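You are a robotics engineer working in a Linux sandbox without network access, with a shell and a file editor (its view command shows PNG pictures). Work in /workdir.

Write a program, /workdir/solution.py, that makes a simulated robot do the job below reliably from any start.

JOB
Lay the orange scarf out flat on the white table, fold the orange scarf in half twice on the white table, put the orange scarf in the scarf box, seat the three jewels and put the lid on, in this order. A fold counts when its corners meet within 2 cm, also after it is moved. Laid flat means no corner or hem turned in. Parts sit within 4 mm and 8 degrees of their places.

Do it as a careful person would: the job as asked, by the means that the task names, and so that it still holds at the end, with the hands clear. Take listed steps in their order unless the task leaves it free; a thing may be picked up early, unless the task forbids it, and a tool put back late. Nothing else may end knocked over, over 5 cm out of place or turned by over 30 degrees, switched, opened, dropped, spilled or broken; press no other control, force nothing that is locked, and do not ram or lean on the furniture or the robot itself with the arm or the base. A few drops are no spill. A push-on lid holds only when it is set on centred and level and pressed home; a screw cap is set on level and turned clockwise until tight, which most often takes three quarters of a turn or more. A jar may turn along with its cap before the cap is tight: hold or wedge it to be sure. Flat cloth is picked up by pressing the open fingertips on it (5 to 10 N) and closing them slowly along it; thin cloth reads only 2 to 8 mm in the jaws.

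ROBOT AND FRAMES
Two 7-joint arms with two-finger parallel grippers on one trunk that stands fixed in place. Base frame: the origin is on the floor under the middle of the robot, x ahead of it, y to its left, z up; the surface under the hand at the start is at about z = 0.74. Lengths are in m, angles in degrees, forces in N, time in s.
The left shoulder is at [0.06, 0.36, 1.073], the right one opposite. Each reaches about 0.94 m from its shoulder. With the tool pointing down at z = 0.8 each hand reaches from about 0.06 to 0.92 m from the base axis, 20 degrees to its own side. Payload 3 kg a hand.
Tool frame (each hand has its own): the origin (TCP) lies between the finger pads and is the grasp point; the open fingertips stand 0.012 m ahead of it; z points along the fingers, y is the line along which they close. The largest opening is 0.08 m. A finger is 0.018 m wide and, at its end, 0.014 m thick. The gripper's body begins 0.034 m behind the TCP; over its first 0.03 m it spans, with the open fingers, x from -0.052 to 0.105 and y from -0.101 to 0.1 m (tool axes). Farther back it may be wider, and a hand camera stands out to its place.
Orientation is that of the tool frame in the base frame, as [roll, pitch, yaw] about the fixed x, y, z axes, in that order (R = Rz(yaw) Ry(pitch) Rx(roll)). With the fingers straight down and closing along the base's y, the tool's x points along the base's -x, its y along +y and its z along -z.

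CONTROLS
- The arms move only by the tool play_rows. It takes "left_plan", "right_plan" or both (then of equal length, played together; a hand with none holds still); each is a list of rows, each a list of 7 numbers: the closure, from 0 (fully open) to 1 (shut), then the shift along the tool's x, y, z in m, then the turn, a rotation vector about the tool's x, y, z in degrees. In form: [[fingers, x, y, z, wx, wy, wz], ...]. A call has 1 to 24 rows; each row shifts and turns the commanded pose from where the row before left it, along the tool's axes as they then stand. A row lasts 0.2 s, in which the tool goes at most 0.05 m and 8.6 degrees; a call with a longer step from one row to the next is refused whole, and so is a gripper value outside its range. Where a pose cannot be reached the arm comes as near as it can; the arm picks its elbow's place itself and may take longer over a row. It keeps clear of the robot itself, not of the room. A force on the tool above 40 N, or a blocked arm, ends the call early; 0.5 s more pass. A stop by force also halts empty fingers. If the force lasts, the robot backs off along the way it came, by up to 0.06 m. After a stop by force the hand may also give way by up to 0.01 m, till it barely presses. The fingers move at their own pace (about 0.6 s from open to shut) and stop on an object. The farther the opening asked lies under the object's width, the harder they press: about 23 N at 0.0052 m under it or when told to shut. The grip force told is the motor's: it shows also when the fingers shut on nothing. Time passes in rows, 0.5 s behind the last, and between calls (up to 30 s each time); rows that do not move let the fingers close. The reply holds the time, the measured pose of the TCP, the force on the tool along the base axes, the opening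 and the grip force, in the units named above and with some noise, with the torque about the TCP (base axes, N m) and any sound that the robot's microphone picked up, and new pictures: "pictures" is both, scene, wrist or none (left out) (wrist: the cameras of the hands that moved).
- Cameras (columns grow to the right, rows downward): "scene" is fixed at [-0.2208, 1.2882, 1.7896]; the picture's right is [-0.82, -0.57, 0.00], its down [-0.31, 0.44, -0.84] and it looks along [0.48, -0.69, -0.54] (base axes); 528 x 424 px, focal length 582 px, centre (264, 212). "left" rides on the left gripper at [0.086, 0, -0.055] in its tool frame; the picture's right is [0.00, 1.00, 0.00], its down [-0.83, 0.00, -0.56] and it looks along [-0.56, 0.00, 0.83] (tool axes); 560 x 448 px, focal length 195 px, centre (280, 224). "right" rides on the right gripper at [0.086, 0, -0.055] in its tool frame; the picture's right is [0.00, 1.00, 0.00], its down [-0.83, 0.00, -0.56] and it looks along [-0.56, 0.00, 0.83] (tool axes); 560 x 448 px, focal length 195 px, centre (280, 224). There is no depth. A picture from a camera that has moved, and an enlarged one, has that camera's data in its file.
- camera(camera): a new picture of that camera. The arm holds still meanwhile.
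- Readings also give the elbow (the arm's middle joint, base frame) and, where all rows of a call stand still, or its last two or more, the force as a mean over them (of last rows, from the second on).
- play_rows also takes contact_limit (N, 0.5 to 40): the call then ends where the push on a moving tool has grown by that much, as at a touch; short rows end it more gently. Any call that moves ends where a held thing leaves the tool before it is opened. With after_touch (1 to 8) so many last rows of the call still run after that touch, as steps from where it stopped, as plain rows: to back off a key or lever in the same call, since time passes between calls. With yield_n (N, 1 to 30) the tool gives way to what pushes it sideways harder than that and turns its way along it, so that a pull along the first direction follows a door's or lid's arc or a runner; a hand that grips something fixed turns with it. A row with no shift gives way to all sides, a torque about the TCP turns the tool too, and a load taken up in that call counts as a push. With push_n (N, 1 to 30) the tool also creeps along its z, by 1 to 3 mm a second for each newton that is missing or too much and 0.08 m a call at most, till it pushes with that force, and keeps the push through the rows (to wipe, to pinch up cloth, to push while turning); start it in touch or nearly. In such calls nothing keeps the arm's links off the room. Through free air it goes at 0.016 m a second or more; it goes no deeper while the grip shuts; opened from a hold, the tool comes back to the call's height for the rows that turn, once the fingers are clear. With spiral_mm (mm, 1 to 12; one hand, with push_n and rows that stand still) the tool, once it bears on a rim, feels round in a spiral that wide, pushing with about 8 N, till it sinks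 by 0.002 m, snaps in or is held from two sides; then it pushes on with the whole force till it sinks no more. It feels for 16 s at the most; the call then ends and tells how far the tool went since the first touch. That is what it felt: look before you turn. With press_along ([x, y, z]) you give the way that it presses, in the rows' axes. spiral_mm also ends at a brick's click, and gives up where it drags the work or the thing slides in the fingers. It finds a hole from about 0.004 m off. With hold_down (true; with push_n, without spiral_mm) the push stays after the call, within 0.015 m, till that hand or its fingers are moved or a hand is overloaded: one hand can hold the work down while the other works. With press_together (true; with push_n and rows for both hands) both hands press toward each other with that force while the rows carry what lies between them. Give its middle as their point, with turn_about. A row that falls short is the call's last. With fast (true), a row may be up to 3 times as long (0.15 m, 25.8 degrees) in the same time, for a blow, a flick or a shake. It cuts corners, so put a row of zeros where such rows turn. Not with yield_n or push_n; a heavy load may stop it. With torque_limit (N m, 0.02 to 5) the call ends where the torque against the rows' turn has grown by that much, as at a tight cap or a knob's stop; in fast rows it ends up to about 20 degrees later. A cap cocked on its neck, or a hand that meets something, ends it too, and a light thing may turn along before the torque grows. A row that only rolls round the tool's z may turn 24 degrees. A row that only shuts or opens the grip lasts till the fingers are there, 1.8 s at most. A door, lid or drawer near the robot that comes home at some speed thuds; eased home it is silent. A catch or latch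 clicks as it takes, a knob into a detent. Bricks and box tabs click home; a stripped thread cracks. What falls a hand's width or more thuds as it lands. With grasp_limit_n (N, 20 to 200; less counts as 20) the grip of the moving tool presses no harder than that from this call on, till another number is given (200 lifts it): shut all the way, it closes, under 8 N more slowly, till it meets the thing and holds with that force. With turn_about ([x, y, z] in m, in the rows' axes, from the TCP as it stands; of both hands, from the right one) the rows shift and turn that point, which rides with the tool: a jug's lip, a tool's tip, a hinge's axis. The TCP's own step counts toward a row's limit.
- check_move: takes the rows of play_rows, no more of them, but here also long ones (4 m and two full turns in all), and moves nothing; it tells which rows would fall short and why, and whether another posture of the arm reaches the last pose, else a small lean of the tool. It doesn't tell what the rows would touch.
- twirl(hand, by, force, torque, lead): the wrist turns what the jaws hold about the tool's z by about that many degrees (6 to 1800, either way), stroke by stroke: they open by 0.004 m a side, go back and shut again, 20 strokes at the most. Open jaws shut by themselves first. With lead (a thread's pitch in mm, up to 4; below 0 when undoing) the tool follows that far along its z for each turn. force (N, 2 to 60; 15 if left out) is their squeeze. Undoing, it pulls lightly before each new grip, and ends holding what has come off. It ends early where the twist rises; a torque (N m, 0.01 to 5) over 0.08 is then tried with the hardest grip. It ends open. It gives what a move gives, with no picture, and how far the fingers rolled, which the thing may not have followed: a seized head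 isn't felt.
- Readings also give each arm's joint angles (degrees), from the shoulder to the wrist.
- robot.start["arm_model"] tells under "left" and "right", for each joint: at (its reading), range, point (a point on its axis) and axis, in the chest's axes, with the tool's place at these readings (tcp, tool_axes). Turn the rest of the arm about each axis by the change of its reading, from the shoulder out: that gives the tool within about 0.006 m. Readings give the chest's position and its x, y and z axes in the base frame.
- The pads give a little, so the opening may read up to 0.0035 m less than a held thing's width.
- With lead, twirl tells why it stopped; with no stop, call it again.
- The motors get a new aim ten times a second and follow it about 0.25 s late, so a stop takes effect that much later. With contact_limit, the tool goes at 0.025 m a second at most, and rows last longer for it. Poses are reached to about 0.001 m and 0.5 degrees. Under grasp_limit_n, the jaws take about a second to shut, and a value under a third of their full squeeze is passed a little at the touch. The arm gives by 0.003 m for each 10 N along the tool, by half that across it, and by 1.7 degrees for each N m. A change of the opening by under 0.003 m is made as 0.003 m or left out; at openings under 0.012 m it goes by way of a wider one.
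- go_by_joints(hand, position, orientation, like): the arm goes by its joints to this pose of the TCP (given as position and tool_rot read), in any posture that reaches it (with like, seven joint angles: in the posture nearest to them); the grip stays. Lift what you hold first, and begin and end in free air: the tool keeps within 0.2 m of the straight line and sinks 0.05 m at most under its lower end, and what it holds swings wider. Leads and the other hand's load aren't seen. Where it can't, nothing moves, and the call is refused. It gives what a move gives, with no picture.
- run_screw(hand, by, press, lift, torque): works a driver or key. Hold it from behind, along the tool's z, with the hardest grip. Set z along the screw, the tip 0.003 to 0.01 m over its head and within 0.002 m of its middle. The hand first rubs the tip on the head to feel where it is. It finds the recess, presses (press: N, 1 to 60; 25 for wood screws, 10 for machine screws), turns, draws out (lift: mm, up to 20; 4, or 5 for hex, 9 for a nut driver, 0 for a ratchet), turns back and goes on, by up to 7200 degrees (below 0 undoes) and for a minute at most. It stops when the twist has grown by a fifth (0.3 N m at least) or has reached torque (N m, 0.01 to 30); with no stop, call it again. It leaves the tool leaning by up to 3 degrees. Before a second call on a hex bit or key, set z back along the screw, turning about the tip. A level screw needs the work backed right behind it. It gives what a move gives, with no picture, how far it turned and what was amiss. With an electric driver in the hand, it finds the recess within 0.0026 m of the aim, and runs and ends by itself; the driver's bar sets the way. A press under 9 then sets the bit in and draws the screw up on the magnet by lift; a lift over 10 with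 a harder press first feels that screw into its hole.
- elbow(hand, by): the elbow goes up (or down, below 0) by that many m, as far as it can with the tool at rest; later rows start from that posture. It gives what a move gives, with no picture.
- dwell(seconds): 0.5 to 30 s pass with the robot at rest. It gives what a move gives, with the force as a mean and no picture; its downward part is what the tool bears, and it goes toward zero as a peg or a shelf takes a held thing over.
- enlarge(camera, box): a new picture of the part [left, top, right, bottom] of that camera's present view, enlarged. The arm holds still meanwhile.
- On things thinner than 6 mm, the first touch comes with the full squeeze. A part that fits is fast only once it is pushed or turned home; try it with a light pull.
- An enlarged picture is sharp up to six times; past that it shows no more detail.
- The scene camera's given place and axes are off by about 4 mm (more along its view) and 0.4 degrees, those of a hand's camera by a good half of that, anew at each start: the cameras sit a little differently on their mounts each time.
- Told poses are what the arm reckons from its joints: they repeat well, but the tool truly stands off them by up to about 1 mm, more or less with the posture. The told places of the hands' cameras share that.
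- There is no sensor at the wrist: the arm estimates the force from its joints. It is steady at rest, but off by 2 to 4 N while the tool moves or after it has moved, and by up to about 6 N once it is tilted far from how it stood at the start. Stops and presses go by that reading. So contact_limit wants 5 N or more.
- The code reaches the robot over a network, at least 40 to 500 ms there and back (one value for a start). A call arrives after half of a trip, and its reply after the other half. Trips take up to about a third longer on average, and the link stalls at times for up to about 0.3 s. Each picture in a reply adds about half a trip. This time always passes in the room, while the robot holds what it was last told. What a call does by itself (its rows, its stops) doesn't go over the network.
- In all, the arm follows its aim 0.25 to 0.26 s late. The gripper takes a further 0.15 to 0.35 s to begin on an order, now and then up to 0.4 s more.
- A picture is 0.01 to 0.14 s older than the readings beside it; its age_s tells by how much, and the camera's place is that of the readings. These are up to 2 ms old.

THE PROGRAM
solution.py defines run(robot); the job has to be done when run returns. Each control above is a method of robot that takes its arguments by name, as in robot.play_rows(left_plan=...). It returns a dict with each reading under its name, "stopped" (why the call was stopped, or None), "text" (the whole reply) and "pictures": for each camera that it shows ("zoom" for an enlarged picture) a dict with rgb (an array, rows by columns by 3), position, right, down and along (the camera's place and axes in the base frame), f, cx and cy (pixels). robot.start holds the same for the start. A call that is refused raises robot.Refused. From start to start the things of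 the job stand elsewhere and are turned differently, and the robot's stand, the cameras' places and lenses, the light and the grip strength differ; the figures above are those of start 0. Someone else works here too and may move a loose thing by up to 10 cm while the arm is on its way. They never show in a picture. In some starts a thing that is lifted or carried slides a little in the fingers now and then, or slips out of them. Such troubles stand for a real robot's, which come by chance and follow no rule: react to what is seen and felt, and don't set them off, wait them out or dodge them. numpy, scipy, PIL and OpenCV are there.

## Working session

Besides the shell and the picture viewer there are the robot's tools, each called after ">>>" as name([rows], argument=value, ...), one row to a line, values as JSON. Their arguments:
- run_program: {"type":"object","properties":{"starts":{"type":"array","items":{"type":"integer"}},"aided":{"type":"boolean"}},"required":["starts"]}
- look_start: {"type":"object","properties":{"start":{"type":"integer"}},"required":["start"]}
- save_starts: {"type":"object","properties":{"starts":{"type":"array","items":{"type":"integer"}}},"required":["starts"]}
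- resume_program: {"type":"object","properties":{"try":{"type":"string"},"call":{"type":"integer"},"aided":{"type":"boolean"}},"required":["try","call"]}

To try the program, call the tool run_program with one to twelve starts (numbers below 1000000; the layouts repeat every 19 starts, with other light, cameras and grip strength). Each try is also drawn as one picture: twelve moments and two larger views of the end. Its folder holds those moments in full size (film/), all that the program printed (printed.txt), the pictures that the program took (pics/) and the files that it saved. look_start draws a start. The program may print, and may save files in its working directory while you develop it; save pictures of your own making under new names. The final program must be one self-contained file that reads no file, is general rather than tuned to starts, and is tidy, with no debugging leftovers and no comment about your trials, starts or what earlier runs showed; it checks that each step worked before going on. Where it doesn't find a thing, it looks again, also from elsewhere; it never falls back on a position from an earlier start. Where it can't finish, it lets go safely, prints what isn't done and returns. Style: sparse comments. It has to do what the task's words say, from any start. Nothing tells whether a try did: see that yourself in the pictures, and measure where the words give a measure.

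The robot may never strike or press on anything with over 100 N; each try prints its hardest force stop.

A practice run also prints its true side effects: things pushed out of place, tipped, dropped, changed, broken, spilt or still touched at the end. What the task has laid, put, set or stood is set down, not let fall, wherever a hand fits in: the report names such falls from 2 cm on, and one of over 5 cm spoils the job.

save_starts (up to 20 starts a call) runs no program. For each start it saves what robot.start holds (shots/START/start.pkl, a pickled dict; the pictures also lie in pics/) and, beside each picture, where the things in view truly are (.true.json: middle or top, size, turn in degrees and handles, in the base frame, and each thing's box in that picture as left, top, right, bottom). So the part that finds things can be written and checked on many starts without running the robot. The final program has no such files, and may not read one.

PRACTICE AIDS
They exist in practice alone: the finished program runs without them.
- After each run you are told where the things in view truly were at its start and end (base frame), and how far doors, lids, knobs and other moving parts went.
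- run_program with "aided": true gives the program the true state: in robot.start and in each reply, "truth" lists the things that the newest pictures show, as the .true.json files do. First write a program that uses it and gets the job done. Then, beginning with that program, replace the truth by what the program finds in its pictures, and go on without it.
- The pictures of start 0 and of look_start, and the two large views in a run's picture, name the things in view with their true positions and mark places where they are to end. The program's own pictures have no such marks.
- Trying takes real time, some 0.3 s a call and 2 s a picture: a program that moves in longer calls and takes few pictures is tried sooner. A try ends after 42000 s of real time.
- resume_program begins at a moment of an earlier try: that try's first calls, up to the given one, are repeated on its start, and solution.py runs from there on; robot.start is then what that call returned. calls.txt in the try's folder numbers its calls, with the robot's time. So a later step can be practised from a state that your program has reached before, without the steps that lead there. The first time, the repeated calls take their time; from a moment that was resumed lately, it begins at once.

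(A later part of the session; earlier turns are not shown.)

```bash
cd /workdir && cat src/b_rig.py && cat src/dev.py && cat exp/e_exp.py
```

```text
# ---------------------------------------------------------------- arms

class Rig:
    """Moves the hands and takes pictures.

    A pose is x, y, z, yaw, lean, roll and the gap of the jaws. With the three angles at zero the
    fingers point down and the camera is on the robot's side; lean tips the hand over its camera.
    """

    KEYS = ('x', 'y', 'z', 'yaw', 'lean', 'roll', 'gap')

    def __init__(self, robot):
        self.robot = robot
        self.pose, self.axes, self.width, self.joints, self.white = {}, {}, {}, {}, {}
        self.mount = {hand: np.zeros(6) for hand in HANDS}
        self.read(robot.start)
        if not self.pose: self.read(robot.dwell(seconds=0.5))  #D
        self.gap = dict(self.width)
        self.gap = {h: 0 if w < 0.01 else w for h, w in self.width.items()}  #D

    def read(self, reply):
        D.reply(reply)  #D
        for hand in HANDS:
            if hand + '_position' not in reply: continue  #D
            position = np.array(reply[hand + '_position'], float)
            turn = Rotation.from_euler('xyz', reply[hand + '_tool_rot'], degrees=True)
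            yaw, roll, pitch = turn.as_euler('ZXY', degrees=True)
            before = self.pose[hand][3] if hand in self.pose else easy_yaw(hand, position)
            self.pose[hand] = np.array([*position, nearest(yaw, before), 180 - pitch % 360, roll])
            self.axes[hand] = turn.as_matrix()
            self.width[hand], self.joints[hand] = reply[hand + '_grip_width'], reply[hand + '_joint angles']
        return reply

    def plan(self, legs):
        hands = [hand for hand in HANDS if any(hand in leg for leg in legs)]
        now = {hand: np.append(self.pose[hand], self.gap[hand]) for hand in hands}
        axes = dict(self.axes)
        rows, poses = {hand: [] for hand in hands}, {hand: [] for hand in hands}
        for leg in legs:
            change, count = {}, leg.get('rows', 1)
            for hand in hands:
                goal = now[hand].copy()
                for key, value in leg.get(hand, {}).items():
                    goal[slice(2) if key == 'xy' else self.KEYS.index(key)] = value
                change[hand] = move = goal - now[hand]
                count = max(count, np.linalg.norm(move[:3]) / leg.get('step', 0.048),
                            np.hypot(abs(move[3]) + abs(move[5]), move[4]) / 8.3)
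            count = int(np.ceil(count - 1e-6))
            for hand in hands:
                for _ in range(count):
                    now[hand] = now[hand] + change[hand] / count
                    turned = tool_axes(now[hand])
                    shift = axes[hand].T @ change[hand][:3] / count
                    turn = Rotation.from_matrix(axes[hand].T @ turned).as_rotvec(degrees=True)
                    rows[hand].append([float(v) for v in (np.clip(1 - now[hand][6] / OPEN, 0, 1), *shift, *turn)])
                    poses[hand].append(now[hand])
                    axes[hand] = turned
        return rows, poses

    def send(self, rows, goals, **options):
        try:
            reply = self.robot.play_rows(**{f'{hand}_plan': plan for hand, plan in rows.items()}, **options)
        except self.robot.Refused as refusal:
            raise Trouble(f'a move was refused ({refusal})') from refusal
        for hand, goal in goals.items():
            self.pose[hand][3] = (self.pose[hand][3] + goal[3]) / 2  # the yaw is counted on through a half turn
            self.gap[hand] = round(max(goal[6], 0.0), 5)
        return self.read(reply)['stopped']

    def off_by(self, goals):
        errors = np.abs([self.pose[hand] - goal[:6] for hand, goal in goals.items()])
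        return max(errors[:, :3].max(), errors[:, 3:].max() / 400)

    def play(self, *legs, **options):
        """Plays legs of the form {hand: {key: value}, 'step': m a row, 'rows': at least so many}.

        With options a stop is an outcome and is returned; without, a stop or a missed pose is a Trouble.
        """
        rows, poses = self.plan(legs)
        total = len(next(iter(rows.values())))
        for first in range(0, total, 24):
            last = min(first + 24, total) - 1
            goals = {hand: poses[hand][last] for hand in rows}
            stopped = self.send({hand: plan[first:last + 1] for hand, plan in rows.items()}, goals, **options)
            if not stopped and 'push_n' not in options and 0.008 < self.off_by(goals) < 0.04:
                rest, _ = self.plan([{hand: dict(zip(self.KEYS, goal)) for hand, goal in goals.items()}])
                stopped = self.send(rest, goals, **options)
            if stopped and options:
                return stopped
            if stopped:
                raise Trouble(stopped)
            if 'push_n' not in options and self.off_by(goals) > 0.012:
                raise Trouble('a hand did not reach its pose')
        return None

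    def go(self, hand, **target):
        self.play({hand: target})

    def rise(self, hand, z):
        if self.pose[hand][2] < z - 0.005:
            self.go(hand, z=z)

    def travel(self, hand, xy, z, yaw, gap=OPEN):
        """Takes a hand over the things on the table to a pose."""
        legs = [{hand: dict(z=0.87)}] if self.pose[hand][2] < 0.86 else []
        self.play(*legs, {hand: dict(within_reach(hand, xy, z, yaw), gap=gap)})
        self.untwist(hand)

    def untwist(self, hand):
        """Brings the elbow back to the top if it has swung far round, while the hand is high in the air."""
        pose, joints = self.pose[hand], self.joints[hand]
        swing = -SIDE[hand] * heading(pose[:2] - shoulder(hand))
        if abs(joints[0] - swing) < 70 or pose[2] < 0.97:
            return
        like = [swing, 0, 0, joints[3], 0, 55, swing + SIDE[hand] * float(pose[3])]
        turn = Rotation.from_matrix(self.axes[hand]).as_euler('xyz', degrees=True)
        try:
            self.read(self.robot.go_by_joints(hand=hand, position=pose[:3].tolist(), orientation=turn.tolist(), like=like))
        except self.robot.Refused as refusal:
            print(f'The {hand} arm keeps its posture: {refusal}')
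        D.log('untwist', hand, joints[:3], self.joints[hand][:3])  #D

    def park(self, *hands):
        goal = {hand: dict(xy=(0.36, 0.6 * SIDE[hand]), z=1.05, yaw=0, lean=0, roll=0, gap=OPEN) for hand in hands
                if span(self.pose[hand], (0.36, 0.6 * SIDE[hand])) > 0.02}
        low = {hand: dict(z=0.9) for hand in goal if self.pose[hand][2] < 0.87}
        if goal:
            self.play(*([low] if low else []), goal)
        for hand in hands:
            self.untwist(hand)

    def look(self, hand, box=WIDE, around=None, radius=0.0):
        """An enlarged picture of a part of the hand camera's view, or of a ball round a point."""
        if around is not None:
            local = self.axes[hand].T @ (around - self.pose[hand][:3]) - (CAMERA_OFFSET, 0, -0.055)
            right, down, along = local[1], local @ (-0.83, 0, -0.56), local @ (-0.56, 0, 0.83)
            half = np.clip(230 * radius / along, 40, 224) * np.array([1.25, 1.0])
            middle = np.clip(np.array([280, 224]) + 195 * np.array([right, down]) / along, half, (560, 448) - half)
            box = (*(middle - half), *(middle + half))
        picture = self.robot.enlarge(camera=hand, box=[int(v) for v in box])
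        D.picture(picture, hand, self)  #D
        picture = picture['pictures']['zoom']
        if hand not in self.white:
            self.white[hand] = table_white(picture)
        return View(picture, self.white[hand], self.mount[hand])


import os, pickle, sys, time  #D
class Dev:  #D
    def __init__(s):  #D
        s.truth, s.t, s.pics, s.cap = {}, 0, [], 130  #D
        try: s.start = int(os.getcwd().split('start')[-1])  #D
        except ValueError: s.start = 0  #D
        s.var = s.start // 19; s.t0 = time.time()  #D
    def log(s, *a):  #D
        f = lambda v: np.round(v, 4).tolist() if isinstance(v, (np.ndarray, float, np.floating)) else v  #D
        print(f'{s.t:5.0f}|{(time.time() - s.t0) / 60:.0f}', *map(f, a), file=open('log.txt', 'a'))  #D
    def reply(s, r):  #D
        s.t = r.get('clock', s.t); s.last = r  #D
        if time.time() - s.t0 > s.cap * 60: s.cap = 1e9; s.log('CAP'); raise SystemExit  #D
        if r.get('truth'): s.truth = {**s.truth, **{t['name']: t for t in r['truth']}}  #D
        ex = [x[:170] for x in r.get('text', '').split('\n') if not x.startswith(('left_', 'right_', 'chest', 'clock', 'left joints allow', 'right joints allow', 'stops so far')) and 'changed by as much as was asked' not in x]  #D
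        if ex and s.t and 'zoom' not in r.get('pictures', {}): s.log('   TEXT', ex)  #D
    def picture(s, r, hand, rig):  #D
        s.reply(r)  #D
        s.pics.append(dict(pic=r['pictures']['zoom'], tag=sys._getframe(2).f_code.co_name, hand=hand, t=s.t, truth=s.truth, pose=dict(rig.pose), mount=rig.mount[hand], white=rig.white.get(hand)))  #D
        pickle.dump(s.pics[-1], open('log.pkl', 'ab'))  #D
    def cloth(s, tag, *a):  #D
        t = s.truth.get('orange scarf', {})  #D
        s.log(tag, *a, str(t.get('own_corners')).replace(' ', '').replace('0.', '.'), t.get('lies_open'))  #D
    def trouble(s, trouble, rig):  #D
        import traceback; s.log('TROUBLE', trouble, [f.name for f in traceback.extract_tb(sys.exc_info()[2])], {h: p.round(3).tolist() for h, p in rig.pose.items()}, rig.width)  #D
    def true(s, name):  #D
        t = s.truth.get({'ring': 'scarf ring', 'box': 'scarf box', 'lid': 'scarf box lid'}.get(name, name), {})  #D
        return t.get('centre'), t.get('yaw'), t.get('tilt')  #D
D = Dev()  #D
def print(*a, _p=print, **k):  #D
    _p(*a, **{'file': open('log.txt', 'a'), **k})  #D


def setup(robot):
    import os
    D.n = int(os.getcwd().split('/')[-1].split('_')[0])
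    rig = Rig(robot); bench = Bench(rig); f = f'/workdir/exp/state{D.start}.pkl'
    if os.path.exists(f):
        st = pickle.load(open(f, 'rb')); rig.mount, rig.white = st.pop('mount'), st.pop('white')
        for k, v in st.items(): setattr(bench, k, Frame(*v) if k in ('table', 'box', 'lid', 'work') else v)
    else:
        bench.prepare()
        pickle.dump(dict(mount=rig.mount, white=rig.white, edge=bench.edge, jewels=bench.jewels, **{k: (getattr(bench, k).xy, getattr(bench, k).yaw) for k in ('table', 'box', 'lid', 'work')}), open(f, 'wb'))
    scarf = Scarf(rig, bench); scarf.lane = bench.work.xy[1]
    return rig, bench, scarf


def run(robot):
    try:
        rig, bench, scarf = setup(robot)
        experiment(rig, bench, scarf)
    except Trouble as t: D.trouble(t, rig)
    except Exception: import traceback; D.log('CRASH', traceback.format_exc())
```

```bash
cd /workdir && cat src/a_base.py
```

```text
"""Lays the scarf flat, folds it twice, packs it with the three jewels and closes the box."""
import cv2
import numpy as np
from scipy import ndimage
from scipy.optimize import least_squares
from scipy.spatial import cKDTree
from scipy.spatial.transform import Rotation

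HANDS = ('left', 'right')
SIDE = {'left': 1, 'right': -1}
OTHER = {'left': 'right', 'right': 'left'}
OPEN = 0.08
TIP = 0.012
CAMERA_OFFSET = 0.086
REACH = 0.785
WIDE, FULL = (105, 0, 455, 280), (0, 0, 560, 448)
CARRY = 0.062

TABLE = 0.74
TABLE_SIZE = (0.51, 1.28)
SCARF = 0.35
BOX_SIZE, BOX_TOP = np.array([0.222, 0.278]), TABLE + 0.046
LID_SIZE, LID_TOP = np.array([0.231, 0.287]), TABLE + 0.020
INSERT_TOP = TABLE + 0.029
INSIDE = (0.0, -0.028)
POCKETS = {'ring': (-0.068, 0.108), 'round brooch': (0.0, 0.108), 'square brooch': (0.068, 0.108)}
WIDTH = {'ring': 0.029, 'round brooch': 0.040, 'square brooch': 0.028, 'lid': 0.025}
HEIGHT = {'ring': 0.024, 'round brooch': 0.018, 'square brooch': 0.017, 'lid': 0.043}
DEPTH = {'ring': 0.013, 'round brooch': 0.008, 'square brooch': 0.008, 'lid': 0.018}


class Trouble(Exception):
    """A step did not work out."""


# ---------------------------------------------------------------- geometry

def unit(v):
    return np.asarray(v, float) / np.linalg.norm(v)


def heading(v):
    return float(np.degrees(np.arctan2(v[1], v[0])))


def toward(yaw):
    return np.array([np.cos(np.radians(yaw)), np.sin(np.radians(yaw))])


def span(p, q):
    return np.linalg.norm(np.asarray(p)[..., :2] - np.asarray(q)[..., :2], axis=-1)


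def nearest(angle, to, period=360):
    return to + (angle - to + period / 2) % period - period / 2


def raised(xy, z):
    xy = np.asarray(xy, float)
    return np.concatenate([xy, np.broadcast_to(z, xy.shape[:-1])[..., None]], -1)


def shoulder(hand):
    return np.array([0.06, 0.36 * SIDE[hand]])


def reaches(hand, xy, beyond=0.0):
    """Whether a hand gets to a place on the table with its fingers down; tilted, it gets a little beyond."""
    return span(xy, shoulder(hand)) < REACH + beyond


def easy_yaw(hand, xy):
    """The yaw at which the wrist is in the middle of its range."""
    return heading(np.asarray(xy)[:2] - shoulder(hand)) - 45 * SIDE[hand]


def tool_axes(pose):
    return Rotation.from_euler('ZXY', [pose[3], pose[5], 180 - pose[4]], degrees=True).as_matrix()


def within_reach(hand, xy, z, yaw, lean=0.0):
    """A pose whose fingers point outward just as far as the arm needs to get there."""
    away = toward(heading(np.asarray(xy) - shoulder(hand)) - yaw)
    for tilt in range(0, 44, 2):
        pose = np.array([*xy, z, yaw, lean + tilt * away[0], tilt * away[1]])
        fingers = tool_axes(pose)[:, 2]
        wrist = pose[:3] - 0.21 * fingers - raised(shoulder(hand), 1.073)
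        if np.hypot(wrist @ fingers, np.linalg.norm(np.cross(wrist, fingers)) - 0.088) < 0.7:
            break
    return dict(xy=xy, z=z, yaw=yaw, lean=pose[4], roll=pose[5])


class Frame:
    """A place and a turn on the table."""

    def __init__(self, xy, yaw=0.0):
        self.xy, self.yaw = np.array(xy[:2], float), float(yaw)
        self.axes = np.array([toward(yaw), toward(yaw + 90)])

    def at(self, a, b):
        return self.xy + np.stack(np.broadcast_arrays(a, b), -1) @ self.axes

    def local(self, points):
        return (np.asarray(points)[..., :2] - self.xy) @ self.axes.T

    def distance(self, points, size):
        beyond = np.abs(self.local(points)) - np.asarray(size) / 2
        return np.linalg.norm(np.maximum(beyond, 0), axis=-1) + np.minimum(beyond.max(-1), 0)

    def border(self, size):
        along, end = np.linspace(-0.5, 0.5, 25), np.full(25, 0.5)
        return self.at(np.r_[along, along, end, -end] * size[0], np.r_[end, -end, along, along] * size[1])

    def grid(self, size, step):
        a, b = (np.arange(-s / 2, s / 2, step) + step / 2 for s in size)
        return self.at(a[:, None], b[None, :])


def rectangle(points, yaw=None):
    """The smallest rectangle round the points: its first axis is the one nearest yaw, or the short one."""
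    centre, size, angle = cv2.minAreaRect((points * 1000).astype(np.float32))
    size = np.array(size) / 1000
    swap = size[0] > size[1] if yaw is None else abs(nearest(angle, yaw, 180) - yaw) > 45
    if swap:
        size, angle = size[::-1], angle + 90
    return Frame(np.array(centre) / 1000, nearest(angle, yaw or 0, 180)), size


# ---------------------------------------------------------------- vision

class View:
    """A picture with its camera, and with the table's colour made neutral."""

    def __init__(self, picture, white, mount):
        self.rgb = cv2.GaussianBlur((picture['rgb'] / white).astype(np.float32), (0, 0), 0.7)
        self.focal = picture['f']
        self.centre = np.array([picture['cx'], picture['cy']]) - 0.5
        self.told = (np.array(picture['position'], float),
                     np.array([picture['right'], picture['down'], picture['along']], float).T)
        self.set_mount(mount)

    def set_mount(self, mount):
        origin, axes = self.told
        self.origin = origin + axes @ mount[:3]
        self.axes = axes @ Rotation.from_rotvec(mount[3:]).as_matrix()

    def pixel(self, points):
        local = (points - self.origin) @ self.axes
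        return self.centre + self.focal * local[..., :2] / np.maximum(local[..., 2:], 1e-4)

    def ray(self, pixels):
        return raised((pixels - self.centre) / self.focal, 1.0) @ self.axes.T

    def on_level(self, pixels, z):
        ray = self.ray(pixels)
        return self.origin[:2] + ray[..., :2] * ((z - self.origin[2]) / ray[..., 2])[..., None]

    def sample(self, points):
        """The colours at a grid of points; black where they are out of view."""
        pixels = np.clip(self.pixel(points), -9, 9999).astype(np.float32)
        return cv2.remap(self.rgb, pixels[..., 0], pixels[..., 1], cv2.INTER_LINEAR)


def table_white(picture):
    """The colour cast of a picture from above, read off the table top."""
    view = View(picture, np.ones(3), np.zeros(6))
    pixels = view.sample(raised(Frame((0.63, 0.7 * view.origin[1])).grid((0.38, 0.6), 0.004), TABLE)).reshape(-1, 3)
    pale = pixels[(pixels.min(1) > 0.64 * pixels.max(1)) & (pixels.max(1) < 252)]
    return np.median(pale / pale[:, :1], 0)


class Colours:
    """Colour classes of a white-balanced picture."""

    def __init__(self, rgb):
        red, green, blue = np.moveaxis(rgb + 2.0, -1, 0)
        self.seen = rgb.sum(-1) > 0
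        self.warmth = warmth = 1 - blue / red
        hue = (green - blue) / np.maximum(red - blue, 1)
        lit = red > 22
        self.orange = lit & (warmth > 0.4) & (hue > 0.3) & (hue < 0.57)
        self.gold = lit & (warmth > 0.42) & (hue >= 0.59) & (hue < 0.9)
        self.red = lit & (green < 0.82 * red) & (abs(blue - green) < 0.22 * (red - green))
        self.pink = (red > 130) & (green > 0.6 * red) & (green < 0.88 * red) & (blue > green)
        self.teal = (green > 1.4 * red) & (green > 45)
        self.purple = (green < 0.8 * red) & (blue - green > 0.35 * (red - green))
        self.warm = (warmth > 0.15) & (hue > 0.25) & (hue < 0.9)


def disc(radius):
    return cv2.getStructuringElement(cv2.MORPH_ELLIPSE, (2 * max(1, round(radius)) + 1,) * 2)


def morph(mask, operation, radius):
    return cv2.morphologyEx(mask.astype(np.uint8), operation, disc(radius)).astype(bool)


def blobs(mask, least):
    """The connected parts of a mask that have at least so many cells, the largest first."""
    labels, _ = ndimage.label(mask)
    sizes = np.bincount(labels.ravel())[1:]
    return [labels == i + 1 for i in np.argsort(-sizes) if sizes[i] >= least]


def convex(mask):
    hull = cv2.convexHull(cv2.findNonZero(mask.astype(np.uint8)))
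    return cv2.fillConvexPoly(np.zeros(mask.shape, np.uint8), hull, 1).astype(bool)


def cloth_mask(rgb, step):
    colours = Colours(rgb)
    core = morph(colours.orange, cv2.MORPH_OPEN, 0.002 / step)
    body = blobs(morph(core, cv2.MORPH_CLOSE, 0.009 / step), 4e-4 / step ** 2)
    if not body:
        return np.zeros_like(core)
    fringe = morph(body[0], cv2.MORPH_DILATE, 0.012 / step) & colours.warm
    jewel = morph(colours.gold & (colours.warmth > 0.5), cv2.MORPH_OPEN, 0.001 / step)
    mask = morph((body[0] & core) | (fringe & ~jewel), cv2.MORPH_OPEN, 0.001 / step)
    return ndimage.binary_fill_holes(blobs(mask, 1)[0])


def table_border(view, frame, width, depth):
    """How far along the frame's first axis the bright table top begins."""
    grid = frame.grid((depth, width), 0.002)
    rgb = view.sample(raised(grid, TABLE))
    light = rgb.min(-1)
    rise = np.where((rgb[4:, :, 0] > 0) & (rgb[:-4, :, 0] > 0), light[4:] - light[:-4], 0)
    profile = np.median(rise, 1)
    if profile.max() < 25:
        raise Trouble('the edge of the table was not seen')
    return frame.local(grid[np.argmax(profile) + 2, 0])[0]


def rim_pixels(view, frame, size, top, reach):
    """Pixels on the outline of a purple cuboid, with the side and the height of each."""
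    found = []
    blur = 14
    step = 2.5 * np.linalg.norm(raised(frame.xy, top) - view.origin) / view.focal / (blur - 2)
    inward = np.arange(reach + blur * step, -reach - blur * step, -step)
    for axis in (0, 1):
        for sign in (-1, 1):
            wall_shows = sign * frame.local(view.origin)[axis] > size[axis] / 2
            z = TABLE if wall_shows else top
            across = sign * (size[axis] / 2 + inward)[None, :]
            along = np.linspace(-0.42, 0.42, 28)[:, None] * size[1 - axis]
            points = raised(frame.at(*((across, along) if axis == 0 else (along, across))), z)
            rgb = view.sample(points)
            colours = Colours(rgb)
            for line, green, purple, seen in zip(points, rgb[..., 1], colours.purple, colours.seen):
                first = np.argmax(purple)
                if not blur < first < len(line) - blur or not seen[first - blur:first + blur + 1].all():
                    continue
                drop = np.maximum(-np.diff(green[first - blur:first + blur + 1]), 0) ** 2
                if green[first - blur] > 1.3 * green[first + blur]:
                    edge = first - blur + 0.5 + drop @ np.arange(len(drop)) / drop.sum()
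                    found.append([*view.pixel(line[0] + edge * (line[1] - line[0])), z, axis, sign])
    return np.array(found).reshape(-1, 5)


def rim_errors(view, rim, frame, size):
    axis = rim[:, 3].astype(int)
    local = frame.local(view.on_level(rim[:, :2], rim[:, 2]))
    return rim[:, 4] * local[np.arange(len(rim)), axis] - size[axis] / 2


def fit_cuboid(view, frame, size, top):
    """Refines the place of the box or the lid on its outline; None if the outline does not fit."""
    for reach in (0.04, 0.015, 0.008):
        rim = rim_pixels(view, frame, size, top, reach)
        if min((rim[:, 3] == axis).sum() for axis in (0, 1)) < 16:
            return None
        fit = least_squares(lambda v: rim_errors(view, rim, Frame(v, v[2]), size), [*frame.xy, frame.yaw],
                            loss='soft_l1', f_scale=0.002, x_scale=[1, 1, 400])
        frame = Frame(fit.x, fit.x[2])
    return frame if np.median(np.abs(fit.fun)) < 0.004 and len(rim) > 50 else None


def find_cuboids(view, area):
    """The box and the lid among the purple things on the table."""
    step, found = 0.003, {}
    grid = area.grid(TABLE_SIZE, step)
    purple = Colours(view.sample(raised(grid, TABLE + 0.03))).purple
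    purple = sum(blobs(purple, 12), np.zeros_like(purple))
    for group in blobs(morph(purple, cv2.MORPH_DILATE, 0.03 / step), 0.02 / step ** 2):
        blob = group & purple
        frame, size = rectangle(grid[blob])
        if np.abs(size - LID_SIZE).max() > 0.05:
            continue
        solid = blob.sum() * step ** 2 > 0.55 * size.prod()
        frame = fit_cuboid(view, frame, *((LID_SIZE, LID_TOP) if solid else (BOX_SIZE, BOX_TOP)))
        if frame:
            found['lid' if solid else 'box'] = frame
    return found


def turned_to_insert(view, box):
    """The box's frame with its second axis toward the insert."""
    def warmth(end):
        strip = Frame(box.at(0, end * 0.1), box.yaw).grid((0.16, 0.04), 0.003)
        colours = Colours(view.sample(raised(strip, INSERT_TOP)))
        return np.median(colours.warmth[~colours.purple])
    return box if warmth(1) > warmth(-1) else Frame(box.xy, box.yaw + 180)


def find_jewels(view, grid, step, floor=TABLE, allowed=True):
    """The jewels that show on a grid over the table, as the points that each covers."""
    colours = Colours(view.sample(raised(grid, floor + 0.016)))
    found = {}

    def take(name, mask, least, most):
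        mask = mask & allowed
        for group in blobs(morph(mask, cv2.MORPH_DILATE, 0.004 / step), least / step ** 2):
            blob = convex(group & mask)
            if least < blob.sum() * step ** 2 < most and (group & mask).sum() > 0.2 * blob.sum():
                found[name] = grid[blob]
                return

    red = morph((colours.red | colours.pink) & allowed, cv2.MORPH_OPEN, 0.002 / step)
    cloth = morph(colours.orange, cv2.MORPH_OPEN, 0.004 / step)
    take('round brooch', morph(colours.teal, cv2.MORPH_OPEN, 0.002 / step), 3e-4, 16e-4)
    take('square brooch', red, 2e-4, 9e-4)
    take('ring', colours.gold & ~morph(red, cv2.MORPH_DILATE, 0.016 / step) & ~morph(cloth, cv2.MORPH_CLOSE, 0.008 / step),
         3.5e-4, 16e-4)
    return found


def sharpness(points, tip, radius):
    """The share of a disc round the tip that the cloth covers: a quarter at a flat corner."""
    return (span(points, tip) < radius).sum() * 1e-6 / (np.pi * radius ** 2)


def inward(points, tip):
    return unit(points[span(points, tip) < 0.05].mean(0) - tip)


class Sheet:
    """The scarf from above: its points a millimetre apart, the rectangle round them and their corners."""

    def __init__(self, points):
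        self.points = points
        self.frame, self.size = rectangle(points, 0)
        self.area = len(points) * 1e-6
        local = self.frame.local(points)
        self.corner, self.missing = {}, {}
        for key in ((-1, 1), (-1, -1), (1, 1), (1, -1)):
            self.corner[key] = points[np.argmax(local @ key)]
            self.missing[key] = span(self.corner[key], self.frame.at(*(key * self.size / 2)))

    def square_at(self, key):
        return all(0.19 < sharpness(self.points, self.corner[key], radius) < most for radius, most in ((0.025, 0.35), (0.06, 0.3)))

    def has_hem(self, left, right):
        """Whether two neighbouring corners lie flat, with a whole hem between them."""
        ends = self.corner[left], self.corner[right]
        line = np.linspace(*ends, 30)
        return (abs(span(*ends) - SCARF) < 0.02 and self.square_at(left) and self.square_at(right)
                and cKDTree(self.points[::7]).query(line)[0].max() < 0.025)

    def matches(self, size, slack, corner_slack):
        return (np.abs(self.size - size).max() < slack and max(self.missing.values()) < corner_slack
                and self.area > 0.9 * self.size.prod())

    def is_flat(self):
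        corners = np.array([self.corner[key] for key in ((-1, 1), (-1, -1), (1, -1), (1, 1))])
        return (np.abs(span(corners, np.roll(corners, 1, 0)) - SCARF).max() < 0.016 and self.area > 0.98 * SCARF ** 2
                and all(self.square_at(key) for key in self.corner))
```

```bash
cd /workdir && cat src/c_table.py
```

```text
# ---------------------------------------------------------------- the table and the rigid things

class Bench:
    """Keeps track of what is on the table, and moves the jewels and the lid."""

    WORK_SIZE = np.array([0.46, 0.43])

    def __init__(self, rig):
        self.rig = rig
        self.table = self.edge = self.box = self.lid = self.work = None
        self.jewels, self.held, self.seated, self.closed = {}, {}, [], False
        self.cloth = np.zeros((0, 2))
        self.surveys = 0

    def survey(self, hands=HANDS):
        """Looks over the table with the free hands, each time from other places."""
        rig = self.rig
        for _ in range(3):
            x, y, z = ((0.54, 0.4, 1.18), (0.5, 0.33, 1.25), (0.58, 0.47, 1.2))[self.surveys % 3]
            self.surveys += 1
            rig.play({hand: dict(z=max(rig.pose[hand][2], 0.9)) for hand in hands},
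                     {hand: dict(xy=(x, y * SIDE[hand]), z=z, yaw=0, lean=0, roll=0, gap=OPEN) for hand in hands})
            views = [rig.look(hand) for hand in hands]
            if self.table is None:
                self.edge = 0.42 + np.mean([table_border(view, Frame((0.42, 0.8 * view.origin[1])), 0.25, 0.2) for view in views])
                end = -0.6 + table_border(views[1], Frame((self.edge + 0.25, -0.6), 90), 0.25, 0.36)
                self.table = Frame(np.array([self.edge, end]) + 0.009 + np.array(TABLE_SIZE) / 2)
            rig.play({hands[0]: dict(y=0.0), **{hand: dict(xy=(0.36, -0.6), z=1.05) for hand in hands[1:]}})
            views.insert(0, rig.look(hands[0]))
            found = {}
            for view in views:
                found.update({name: (frame, view) for name, frame in find_cuboids(view, self.table).items()})
            if 'box' in found and self.box:
                self.box = Frame(found['box'][0].xy, nearest(found['box'][0].yaw, self.box.yaw, 180))
            elif 'box' in found:
                self.box = turned_to_insert(*found['box'][::-1])
            if 'lid' in found:
                self.lid = found['lid'][0]
            if all(name in found or hand not in hands for name, hand in (('box', 'left'), ('lid', 'right'))):
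                break
        if self.box is None or self.lid is None:
            raise Trouble('the box or the lid was not found')
        self.note_small_things(views)
        D.log('survey', self.edge, self.table.xy, 'box', self.box.xy, self.box.yaw, D.true('box'), 'lid', self.lid.xy, self.lid.yaw, D.true('lid'), {n: p.round(3).tolist() for n, p in self.jewels.items()})  #D

    def in_sight(self, view, grid):
        """Which places of the table are not hidden by the box or the lid."""
        pixels = view.pixel(raised(grid, TABLE + 0.016))
        return np.all([frame.distance(view.on_level(pixels, z), size) > 0.004
                       for frame, size, top in ((self.box, BOX_SIZE, BOX_TOP), (self.lid, LID_SIZE, LID_TOP))
                       for z in (TABLE, top)], 0)

    def note_small_things(self, views):
        step = 0.0015
        grid = self.table.grid(TABLE_SIZE, step)
        sightings, cloth = [], np.zeros(grid.shape[:2], bool)
        for view in views:
            for name, points in find_jewels(view, grid, step, allowed=self.in_sight(view, grid)).items():
                sightings.append((-abs(points[:, 1].mean() - view.origin[1]), name, points.mean(0)))
            cloth |= cloth_mask(view.sample(raised(grid, TABLE + 0.005)), step)
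        self.jewels = {name: xy for name, xy in self.jewels.items()
                       if self.level(xy) > TABLE or min(abs(xy[1] - view.origin[1]) for view in views) > 0.3}
        self.jewels.update({name: xy for _, name, xy in sorted(sightings, key=lambda s: s[0]) if name not in self.seated})
        self.cloth = grid[::4, ::4][cloth[::4, ::4]]

    def level(self, xy):
        """The height of what a jewel would lie on at a place."""
        if self.box.distance(xy, BOX_SIZE) < 0:
            return INSERT_TOP if self.box.local(xy)[1] > 0.078 else TABLE + 0.014
        return LID_TOP if self.lid.distance(xy, LID_SIZE) < 0 else TABLE

    def room(self, points, but=None, within=(0, 0)):
        """The distance from points to the nearest thing; to the rim of the box or the lid if within lies inside it."""
        gaps = [frame.distance(points, size) * np.sign(frame.distance(within, size))
                for name, frame, size in (('box', self.box, BOX_SIZE), ('lid', self.lid, LID_SIZE)) if name != but]
        gaps += [span(points, xy) - WIDTH[name] * 0.6 for name, xy in self.jewels.items() if name != but]
        if len(self.cloth) and but != 'scarf' and self.box.distance(within, BOX_SIZE) > 0:
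            gaps.append(cKDTree(self.cloth).query(points)[0])
        return np.min(gaps, 0)

    def finger_room(self, xy, yaw, gap, but):
        across = np.array([-0.016, 0, 0, 0.016]) + gap / 2 * np.array([-1, -1, 1, 1])
        return self.room(Frame(xy, yaw).at(np.array([[-0.01], [0.01]]), across), but, xy).min()

    def choose_work_area(self):
        """The strip of the table on which the scarf is handled: beside the box, as central as may be."""
        depth, width = self.WORK_SIZE
        outline = self.box.border(BOX_SIZE)
        box_limit = outline[outline[:, 0] < self.edge + depth, 1].min(initial=1) - width / 2
        lid_limit = self.lid.border(LID_SIZE)[:, 1].max() + width / 2
        self.work = Frame((self.edge + depth / 2, min(box_limit - 0.002, np.clip(lid_limit + 0.002, 0.0, 0.07))))
        D.log('work', self.work.xy)  #D

    def in_the_way(self):
        names = [name for name, xy in self.jewels.items() if self.work.distance(xy, self.WORK_SIZE) < 0.025]
        return ['lid'] * bool(self.work.distance(self.lid.border(LID_SIZE), self.WORK_SIZE).min() < -0.008) + names

    def free_spot(self, name, wish, hands, keep_out=False):
        """The free place nearest the wished one, within the reach of these hands; None if there is none."""
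        spots = self.table.grid(TABLE_SIZE, 0.015).reshape(-1, 2)
        spots = spots[np.all([reaches(hand, spots, -0.04) for hand in hands], 0)]
        if name == 'lid':
            shapes = [(yaw, Frame((0, 0), yaw).grid(LID_SIZE + 0.02, 0.025).reshape(-1, 2)) for yaw in (self.lid.yaw, 0, 90)]
        else:
            shapes = [(0, np.array([radius * toward(yaw) for yaw in range(0, 360, 30) for radius in (0.02, 0.05)]))]
        options = []
        for yaw, shape in shapes:
            points = spots[:, None] + shape
            fits = (self.table.distance(points, TABLE_SIZE) < -0.003) & (self.room(points, name) > 0.018)
            if keep_out:
                fits &= self.work.distance(points, self.WORK_SIZE) > 0.005
            options += [Frame(xy, yaw) for xy in spots[fits.all(1)]]
        return min(options, key=lambda frame: span(frame.xy, wish), default=None)

    def grip_yaw(self, hand, name, xy, turn=None):
        """The yaw that leaves the fingers the most room round a jewel, and that room."""
        easy = easy_yaw(hand, xy) + 30 * SIDE[hand]
        yaws = easy + np.arange(-90, 90, 15) if turn is None else nearest(turn, easy, 90) + np.array([-90, 0, 90]) * SIDE[hand]
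        leeway = 135 if reaches(hand, xy) else 46
        options = [(yaw, self.finger_room(xy, yaw, WIDTH[name] + 0.016, name)) for yaw in yaws
                   if abs(yaw - heading(xy - shoulder(hand)) + 0.3 * (leeway - 46) * SIDE[hand]) < leeway]
        return max(options, key=lambda option: min(option[1], 0.015) - 2e-5 * abs(option[0] - easy))

    def close_look(self, hand, name, xy):
        """A jewel's middle and turn, seen from straight above."""
        floor, yaw = self.level(xy), self.grip_yaw(hand, name, xy)[0]
        if not reaches(hand, xy + CAMERA_OFFSET * toward(yaw)):
            yaw = easy_yaw(hand, xy) - 60 * SIDE[hand]
        self.rig.travel(hand, xy + CAMERA_OFFSET * toward(yaw), floor + 0.125, yaw, WIDTH[name] + 0.016)
        view = self.rig.look(hand, around=raised(xy, floor), radius=0.05)
        grid = Frame(xy).grid((0.1, 0.1), 0.0004)
        points = find_jewels(view, grid, 0.0004, floor, floor > TABLE or self.in_sight(view, grid)).get(name)
        D.log('close', name, None if points is None else points.mean(0), None if points is None else rectangle(points, 0)[0].yaw, D.true(name))  #D
        if points is None:
            raise Trouble(f'the {name} is not where it was')
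        return Frame(points.mean(0), rectangle(points, 0)[0].yaw)

    def make_way(self, hand):
        if self.rig.gap[OTHER[hand]] > 0.001:
            self.rig.park(OTHER[hand])

    def take_jewel(self, hand, name, lean=0):
        self.make_way(hand)
        for _ in range(3):
            guess = self.jewels[name]
            jewel = self.close_look(hand, name, guess)
            self.jewels[name] = jewel.xy
            if span(jewel.xy, guess) < 0.015:
                break
        yaw = self.grip_yaw(hand, name, jewel.xy, jewel.yaw if name == 'square brooch' else None)[0]
        floor = self.level(jewel.xy)
        height = TIP + (DEPTH[name] if floor == TABLE else 0.003)
        self.rig.play({hand: dict(within_reach(hand, jewel.xy, floor + height, yaw, lean), z=floor + 0.11)},
                      {hand: dict(z=floor + height + 0.03)})
        self.grip(hand, name, jewel.xy, floor, height)

    def grip(self, hand, name, xy, floor, height):
        """Grips a thing with the tool's middle at this height over what it lies on, and lifts it."""
        rig = self.rig
        if rig.play({hand: dict(xy=xy, z=floor + height), 'step': 0.005}, contact_limit=12):
            raise Trouble(f'the fingers met something above the {name}')
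        rig.play({hand: dict(gap=0)}, {'rows': 1})
        D.log('grip', name, rig.width[hand], rig.pose[hand], D.true(name))  #D
        if not -0.006 < rig.width[hand] - WIDTH[name] < 0.003:
            raise Trouble(f'the {name} was missed')
        self.jewels.pop(name, None)
        self.held[hand] = (name, height)
        rig.play({hand: dict(z=floor + height + 0.012), 'step': 0.006}, {hand: dict(z=floor + height + CARRY), 'step': 0.03})

    def has(self, hand):
        return hand in self.held and self.rig.width[hand] > WIDTH[self.held[hand][0]] / 2

    def carry(self, hand, xy, yaw):
        self.rig.play({hand: dict(xy=xy, yaw=yaw), 'step': 0.04})
        if not self.has(hand):
            raise Trouble('something slipped from the fingers')

    def lower(self, hand, xy, yaw, first, last):
        """Lowers what a hand holds, from the first height on slowly, till it touches; tells whether it did."""
        self.rig.play({hand: dict(xy=xy, yaw=yaw, z=first), 'step': 0.02}, {'rows': 1})
        touched = self.rig.play({hand: dict(xy=xy, yaw=yaw, z=last), 'step': 0.002}, contact_limit=6)
        if not self.has(hand):
            raise Trouble('something slipped from the fingers')
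        return bool(touched)

    def release(self, hand):
        name, _ = self.held.pop(hand)
        z = self.rig.pose[hand][2]
        self.rig.play({hand: dict(gap=WIDTH[name] + 0.008)}, {'rows': 2}, {hand: dict(z=z + 0.03), 'step': 0.015})

    def set_down(self, hand, spot):
        name, height = self.held[hand]
        if spot is None:
            raise Trouble(f'there is no free place for the {name}')
        yaw = nearest(spot.yaw, self.rig.pose[hand][3], 180) if name == 'lid' else self.rig.pose[hand][3]
        yaw = nearest(yaw, easy_yaw(hand, spot.xy), 180)
        self.carry(hand, spot.xy, yaw)
        if not self.lower(hand, spot.xy, yaw, TABLE + height + 0.015, TABLE + height - 0.007):
            self.rig.rise(hand, TABLE + height + CARRY)
            raise Trouble(f'the {name} did not touch the table')
        if name == 'lid':
            self.lid = spot
        else:
            self.jewels[name] = spot.xy
        self.release(hand)
        D.log('set down', name, spot.xy)  #D

    def measure(self, hand, frame, size, top, yaw, z=1.0):
        """The place of the box or the lid, seen from above it."""
        self.rig.travel(hand, frame.xy, z, yaw)
        view = self.rig.look(hand)
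        frame = fit_cuboid(view, frame, size, top)
        if frame is None:
            raise Trouble('the box or the lid is not where it was')
        return frame, view

    def take_lid(self, hand):
        self.make_way(hand)
        yaw = nearest(self.lid.yaw, easy_yaw(hand, self.lid.xy), 180)
        self.lid, _ = self.measure(hand, self.lid, LID_SIZE, LID_TOP, yaw)
        D.log('lid', self.lid.xy, self.lid.yaw, D.true('lid'))  #D
        height = LID_TOP - TABLE + TIP + 0.005
        self.rig.play({hand: dict(xy=self.lid.xy, yaw=nearest(self.lid.yaw, yaw, 180), lean=0, roll=0,
                                  z=TABLE + height + 0.03, gap=0.045)})
        self.grip(hand, 'lid', self.lid.xy, TABLE, height)

    def take_lid_again(self, hand):
        """Feels for the lid under the hand, wherever it rests, and takes it by its knob."""
        rig, height = self.rig, LID_TOP - TABLE + TIP + 0.005
        rig.go(hand, gap=0.06)
        rig.play({hand: dict(z=LID_TOP + TIP - 0.003), 'step': 0.004}, contact_limit=8)
        self.grip(hand, 'lid', rig.pose[hand][:2], rig.pose[hand][2] + 0.005 - height, height)

    def let_go(self, hand):
        """Sets down the jewel or the lid in a hand, if there is one, and lifts the hand clear."""
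        rig = self.rig
        if hand in self.held and not self.has(hand):
            name, _ = self.held.pop(hand)
            if name != 'lid':
                self.jewels[name] = rig.pose[hand][:2]
            elif self.box.distance(rig.pose[hand], BOX_SIZE) < 0.19:
                self.take_lid_again(hand)
        if hand in self.held:
            name, height = self.held[hand]
            rig.rise(hand, TABLE + height + CARRY)
            self.set_down(hand, self.free_spot(name, rig.pose[hand][:2], [hand]))
        rig.play({hand: dict(gap=min(OPEN, rig.width[hand] + 0.012))}, {'rows': 2}, grasp_limit_n=200)
        rig.rise(hand, 0.9)

    def move(self, hand, name, spot):
        if spot is None:
            raise Trouble(f'there is no free place for the {name}')
        if name == 'lid':
            self.take_lid(hand)
        else:
            self.take_jewel(hand, name)
        self.set_down(hand, spot)

    def clear_with_left(self):
        """Takes the jewels that lie free in the work area to beside the box."""
        for name in self.in_the_way():
            if name != 'lid' and reaches('left', self.jewels[name], 0.04) and self.grip_yaw('left', name, self.jewels[name])[1] > 0.008:
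                spot = self.free_spot(name, (self.edge, self.box.xy[1] + 0.1), ['left'], True)
                if spot:
                    self.move('left', name, spot)

    def next_to_clear(self):
        """The next thing that the right hand can take out of the work area, and where to."""
        for name in self.in_the_way():
            spot = self.free_spot(name, self.lid.xy if name == 'lid' else (self.edge, self.work.xy[1] - 0.3), ['right'], True)
            if spot and (name == 'lid' or reaches('right', self.jewels[name], 0.07)):
                return name, spot
        return None

    def clear_with_right(self):
        """Takes the lid and the other jewels out of the work area while the scarf is held aside."""
        for _ in range(4):
            try:
                self.survey(['right'])
                self.cloth = self.cloth[:0]
                while errand := self.next_to_clear():
                    self.move('right', *errand)
                return self.rig.park('right')
            except Trouble as trouble:
                print(f'Trying again: {trouble}.')
                D.trouble(trouble, self.rig)  #D
                self.let_go('right')
        raise Trouble('the work area could not be cleared')

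    def calibrate(self, hand, frame, size, top):
        """Finds how a hand's camera sits on its mount, from views of the box's or the lid's outline."""
        self.rig.park(OTHER[hand])
        views = []
        for turn, z in ((80, 1.0), (0, 1.12), (-80, 1.0)):
            frame, view = self.measure(hand, frame, size, top, easy_yaw(hand, frame.xy) + turn * SIDE[hand], z)
            views.append((view, rim_pixels(view, frame, size, top, 0.005)))
        doubt = np.array([0.003] * 3 + [0.006] * 3 + [0.0005] * 2)

        def errors(v):
            parts = [v[:8] / doubt * 0.0005]
            for view, rim in views:
                view.set_mount(v[:6])
                parts.append(rim_errors(view, rim, Frame(v[8:10], v[10]), size + v[6:8]))
            return np.concatenate(parts)

        fit = least_squares(errors, [0] * 8 + [*frame.xy, frame.yaw], loss='soft_l1', f_scale=0.0005,
                            x_scale=[*doubt, 0.003, 0.003, 0.5])
        D.log('calib', hand, (fit.x * 1000).round(1), np.median(np.abs(fit.fun)) * 1000, D.true('box' if top == BOX_TOP else 'lid'))  #D
        if np.median(np.abs(fit.fun)) > 0.0008:
            raise Trouble('the box or the lid moved while it was measured')
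        self.rig.mount[hand] = fit.x[:6]
        return Frame(fit.x[8:10], fit.x[10])

    def prepare(self):
        self.survey()
        if self.work is None:
            self.lid = self.calibrate('right', self.lid, LID_SIZE, LID_TOP)
            self.box = self.calibrate('left', self.box, BOX_SIZE, BOX_TOP)
            self.choose_work_area()

    def bring_to_left(self, name):
        """Sees to it that a thing lies on the bare table where the left hand gets at it."""
        if name != 'lid' and name not in self.jewels:
            raise Trouble(f'the {name} was not found')
        xy = self.lid.xy if name == 'lid' else self.jewels[name]
        if not reaches('left', xy, -0.02) and xy[1] < 0:
            self.move('right', name, self.free_spot(name, (self.edge + 0.15, 0.0), HANDS))
        elif name != 'lid' and (self.level(xy) > TABLE or not reaches('left', xy)):
            self.move('left', name, self.free_spot(name, (self.edge, xy[1]), ['left']))
        self.rig.park('right')

    def insert(self, name, xy, yaw, rim):
        """Puts what the left hand holds into its place, feeling for it if it stays on the rim."""
        rig = self.rig
        on_rim = rim + self.held['left'][1]
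        self.carry('left', xy, yaw)
        self.lower('left', xy, yaw, on_rim + 0.006, on_rim - DEPTH[name] - 0.003)
        rig.look('left', around=raised(xy, rim), radius=0.05 if name != 'lid' else 0.3); D.log('insert', name, xy, rig.pose['left'], on_rim - rig.pose['left'][2], D.true(name), D.true('box'))  #D
        if on_rim - rig.pose['left'][2] < DEPTH[name] - 0.003:
            rig.play({'left': {}, 'rows': 3}, push_n=8, spiral_mm=3.5)
            rig.look('left', around=raised(xy, rim), radius=0.05 if name != 'lid' else 0.3); D.log('spiral', name, rig.pose['left'], on_rim - rig.pose['left'][2], D.true(name), D.true('box'))  #D
        if on_rim - rig.pose['left'][2] < 0.003 or not self.has('left'):
            raise Trouble(f'the {name} did not go into its place')
        self.release('left')

    def press_home(self, name, rim, force):
        """Presses with shut fingers on what is under the left hand; tells by its height whether it is home."""
        rig = self.rig
        home = rim - DEPTH[name] + HEIGHT[name] + TIP
        rig.play({'left': dict(z=home + DEPTH[name] + 0.01)}, {'left': dict(gap=0.002)}, {'left': dict(z=home + DEPTH[name] + 0.002)})
        rig.play({'left': {}, 'rows': 14}, push_n=force)
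        error = rig.pose['left'][2] - home
        rig.play({'left': dict(z=home + DEPTH[name] + 0.015), 'step': 0.015})
        rig.look('left', around=raised(rig.pose['left'][:2], rim), radius=0.05 if name != 'lid' else 0.3); D.log('pressed', name, error, D.true(name), D.true('box'))  #D
        return -0.005 < error < 0.0025

    def seat(self, name):
        self.bring_to_left(name)
        yaw = nearest(self.box.yaw + 90, easy_yaw('left', self.box.xy), 180)
        self.box, _ = self.measure('left', self.box, BOX_SIZE, BOX_TOP, yaw, 0.98)
        pocket, yaw, lean = self.box.at(*POCKETS[name]), nearest(self.box.yaw + 90, yaw, 180), 0
        if not reaches('left', pocket):
            away = heading(pocket - shoulder('left'))
            yaw, lean = nearest(yaw, away, 90) if name == 'square brooch' else away, 8
        D.log('box', self.box.xy, self.box.yaw, D.true('box'))  #D
        self.take_jewel('left', name, lean)
        self.insert(name, pocket, yaw, INSERT_TOP)
        self.jewels[name] = self.rig.pose['left'][:2]
        if not self.press_home(name, INSERT_TOP, 6):
            raise Trouble(f'the {name} is not seated')
        del self.jewels[name]
        self.seated.append(name)

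    def close_box(self):
        self.bring_to_left('lid')
        yaw = nearest(self.box.yaw, easy_yaw('left', self.box.xy), 180)
        self.box, _ = self.measure('left', self.box, BOX_SIZE, BOX_TOP, yaw)
        self.take_lid('left')
        self.insert('lid', self.box.xy, nearest(self.box.yaw, yaw, 180), BOX_TOP)
        if not self.press_home('lid', BOX_TOP, 18):
            self.take_lid_again('left')
            raise Trouble('the lid is not home')
        self.closed = True
```

```bash
cd /workdir && ls exp dev runs | head -150; cat dev/cor.py; cat dev/lg.sh; cat dev/v.py; nproc; free -g
```

```text
dev:
c1.py
c2.py
cor.py
e1.py
e10.py
e2.py
e3.py
e4.py
e5.py
e6.py
e7.py
e8.py
e9.py
feas.py
flat.py
ik.py
lay.py
lg.sh
lib0.py
lib1.py
mock.py
mont.py
t1.py
t2.py
t3.py
t4.py
t5.py
t6.py
t7.py
t8.py
top.py
v.py
v1.py
v2.py
v3.py
v4.py
v5.py
vis.py

exp:
e_exp.py
state10.pkl

runs:
002_start1
003_start1
004_start0
004_start10
004_start17
004_start2
005_start10
006_start10
007_start10
008_start10
009_start10
010_start10
011_start10
012_start0
012_start1
012_start12
012_start13
012_start16
012_start18
012_start3
012_start4
012_start5
012_start6
012_start7
012_start9
013_start0
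013_start1
013_start10
013_start102
013_start105
013_start11
013_start2
013_start3
013_start6
013_start7
013_start95
013_start99
014_start1
014_start104
014_start107
014_start11
014_start2
014_start22
014_start24
014_start25
014_start27
014_start4
014_start95
014_start98
015_start19
015_start20
015_start21
015_start23
015_start24
015_start26
015_start28
015_start29
015_start31
015_start34
015_start35
015_start36
016_start10
017_start10
018_start10
019_start10
020_start10
021_start10
022_start10
023_start10
024_start10
025_start10
026_start38
026_start39
026_start40
026_start41
026_start42
026_start44
026_start45
026_start46
026_start49
026_start51
026_start52
026_start55
# cor.py run:idx,... -> rectified close views of the four true corners (dev)
import sys, numpy as np
sys.path[:0]=['/workdir/dev']; from v import load, sheet
exec(open('/workdir/src/a_base.py').read())
ims=[];kw={'cols':8,'w':230}
for a in sys.argv[1:]:
    if '=' in a: k,v=a.split('='); kw[k]=int(v); continue
    run,_,sel=a.partition(':'); r,s=run.split('_'); P=load(f'{r}_start{s}')
    for x in sel.split(','):
        p=P[int(x)]; v=View(p['pic'],p['white'],p['mount']); t=p['truth']['orange scarf']; c=np.array(t['own_corners']); m=c[:,:2].mean(0)
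        for key in ((1,1),(1,-1),(-1,1),(-1,-1)):
            q=c[np.argmax((c[:,:2]-m)@key)]; g=Frame(q[:2]-0.012*np.array(key)).grid((0.08,0.1),0.0003)[::-1,::-1]
            im=v.sample(raised(g,TABLE+.002)).copy(); im*=150/np.median(im[...,0])
            ij=np.unravel_index(np.argmin(span(g,q)),g.shape[:2]); cv2.circle(im,(int(ij[1]),int(ij[0])),4,(0,0,255),2)
            ims.append((im,f"{s}:{x} {key} z{(q[2]-.74)*1000:.0f}"))
sheet(ims,**kw)
#!/bin/bash
# lg.sh run "starts" pattern width
for s in $2; do echo "== $s"; grep -E "${3:-.}" runs/$1_start$s/log.txt | sed 's/\([^0-9]\)0\.\([0-9]\)/\1.\2/g; s/, /,/g; s/^ *//' | cut -c1-${4:-200}; done
import sys, pickle, glob, numpy as np, cv2
def load(run):
    out=[]
    try: f=open(f'/workdir/runs/{run}/log.pkl','rb')
    except FileNotFoundError: return out
    while True:
        try: out.append(pickle.load(f))
        except Exception: break
    return out
def sheet(ims, path='/workdir/pics/a.png', cols=4, w=400):
    tiles=[]
    for im,txt in ims:
        im=np.ascontiguousarray(np.clip(im,0,255).astype(np.uint8))
        s=min(w/im.shape[1], w*0.8/im.shape[0]); im=cv2.resize(im,(int(im.shape[1]*s),int(im.shape[0]*s)),interpolation=cv2.INTER_AREA)
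        t=np.zeros((int(w*0.8),w,3),np.uint8); t[:im.shape[0],:im.shape[1]]=im
        cv2.putText(t,txt,(3,14),0,0.45,(0,0,0),3); cv2.putText(t,txt,(3,14),0,0.45,(0,255,0),1); tiles.append(t)
    cols=min(cols,len(tiles))
    while len(tiles)%cols: tiles.append(np.zeros_like(tiles[0]))
    cv2.imwrite(path,np.vstack([np.hstack(tiles[i:i+cols]) for i in range(0,len(tiles),cols)])[...,::-1])
if __name__=='__main__':
    # usage: v.py [cols=4] [w=400] run:idx,idx | run:tag | run (list)
    ims=[];kw={}
    for a in sys.argv[1:]:
        if '=' in a: k,v=a.split('='); kw[k]=int(v) if v.isdigit() else v; continue
        run,_,sel=a.partition(':')
        r,s=run.split('_'); P=load(f'{r}_start{s}')
        if not sel: print(run,' '.join(f"{i}:{p['tag']}@{p['t']:.0f}" for i,p in enumerate(P))); continue
        for x in sel.split(','):
            if x.lstrip('-').isdigit(): idx=[int(x)%len(P)]
            elif '..' in x: a0,b0=x.split('..'); idx=range(int(a0),min(int(b0)+1,len(P)))
            else: idx=[i for i,p in enumerate(P) if p['tag']==x]
            ims+=[(P[i]['pic']['rgb'],f"{s}:{i} {P[i]['tag']} {P[i]['hand'][0]} {P[i]['t']:.0f}") for i in idx]
    if ims: sheet(ims,**kw)
2
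               total        used        free      shared  buff/cache   available
Mem:               3           0           3           0           0           3
Swap:              0           0           0
```

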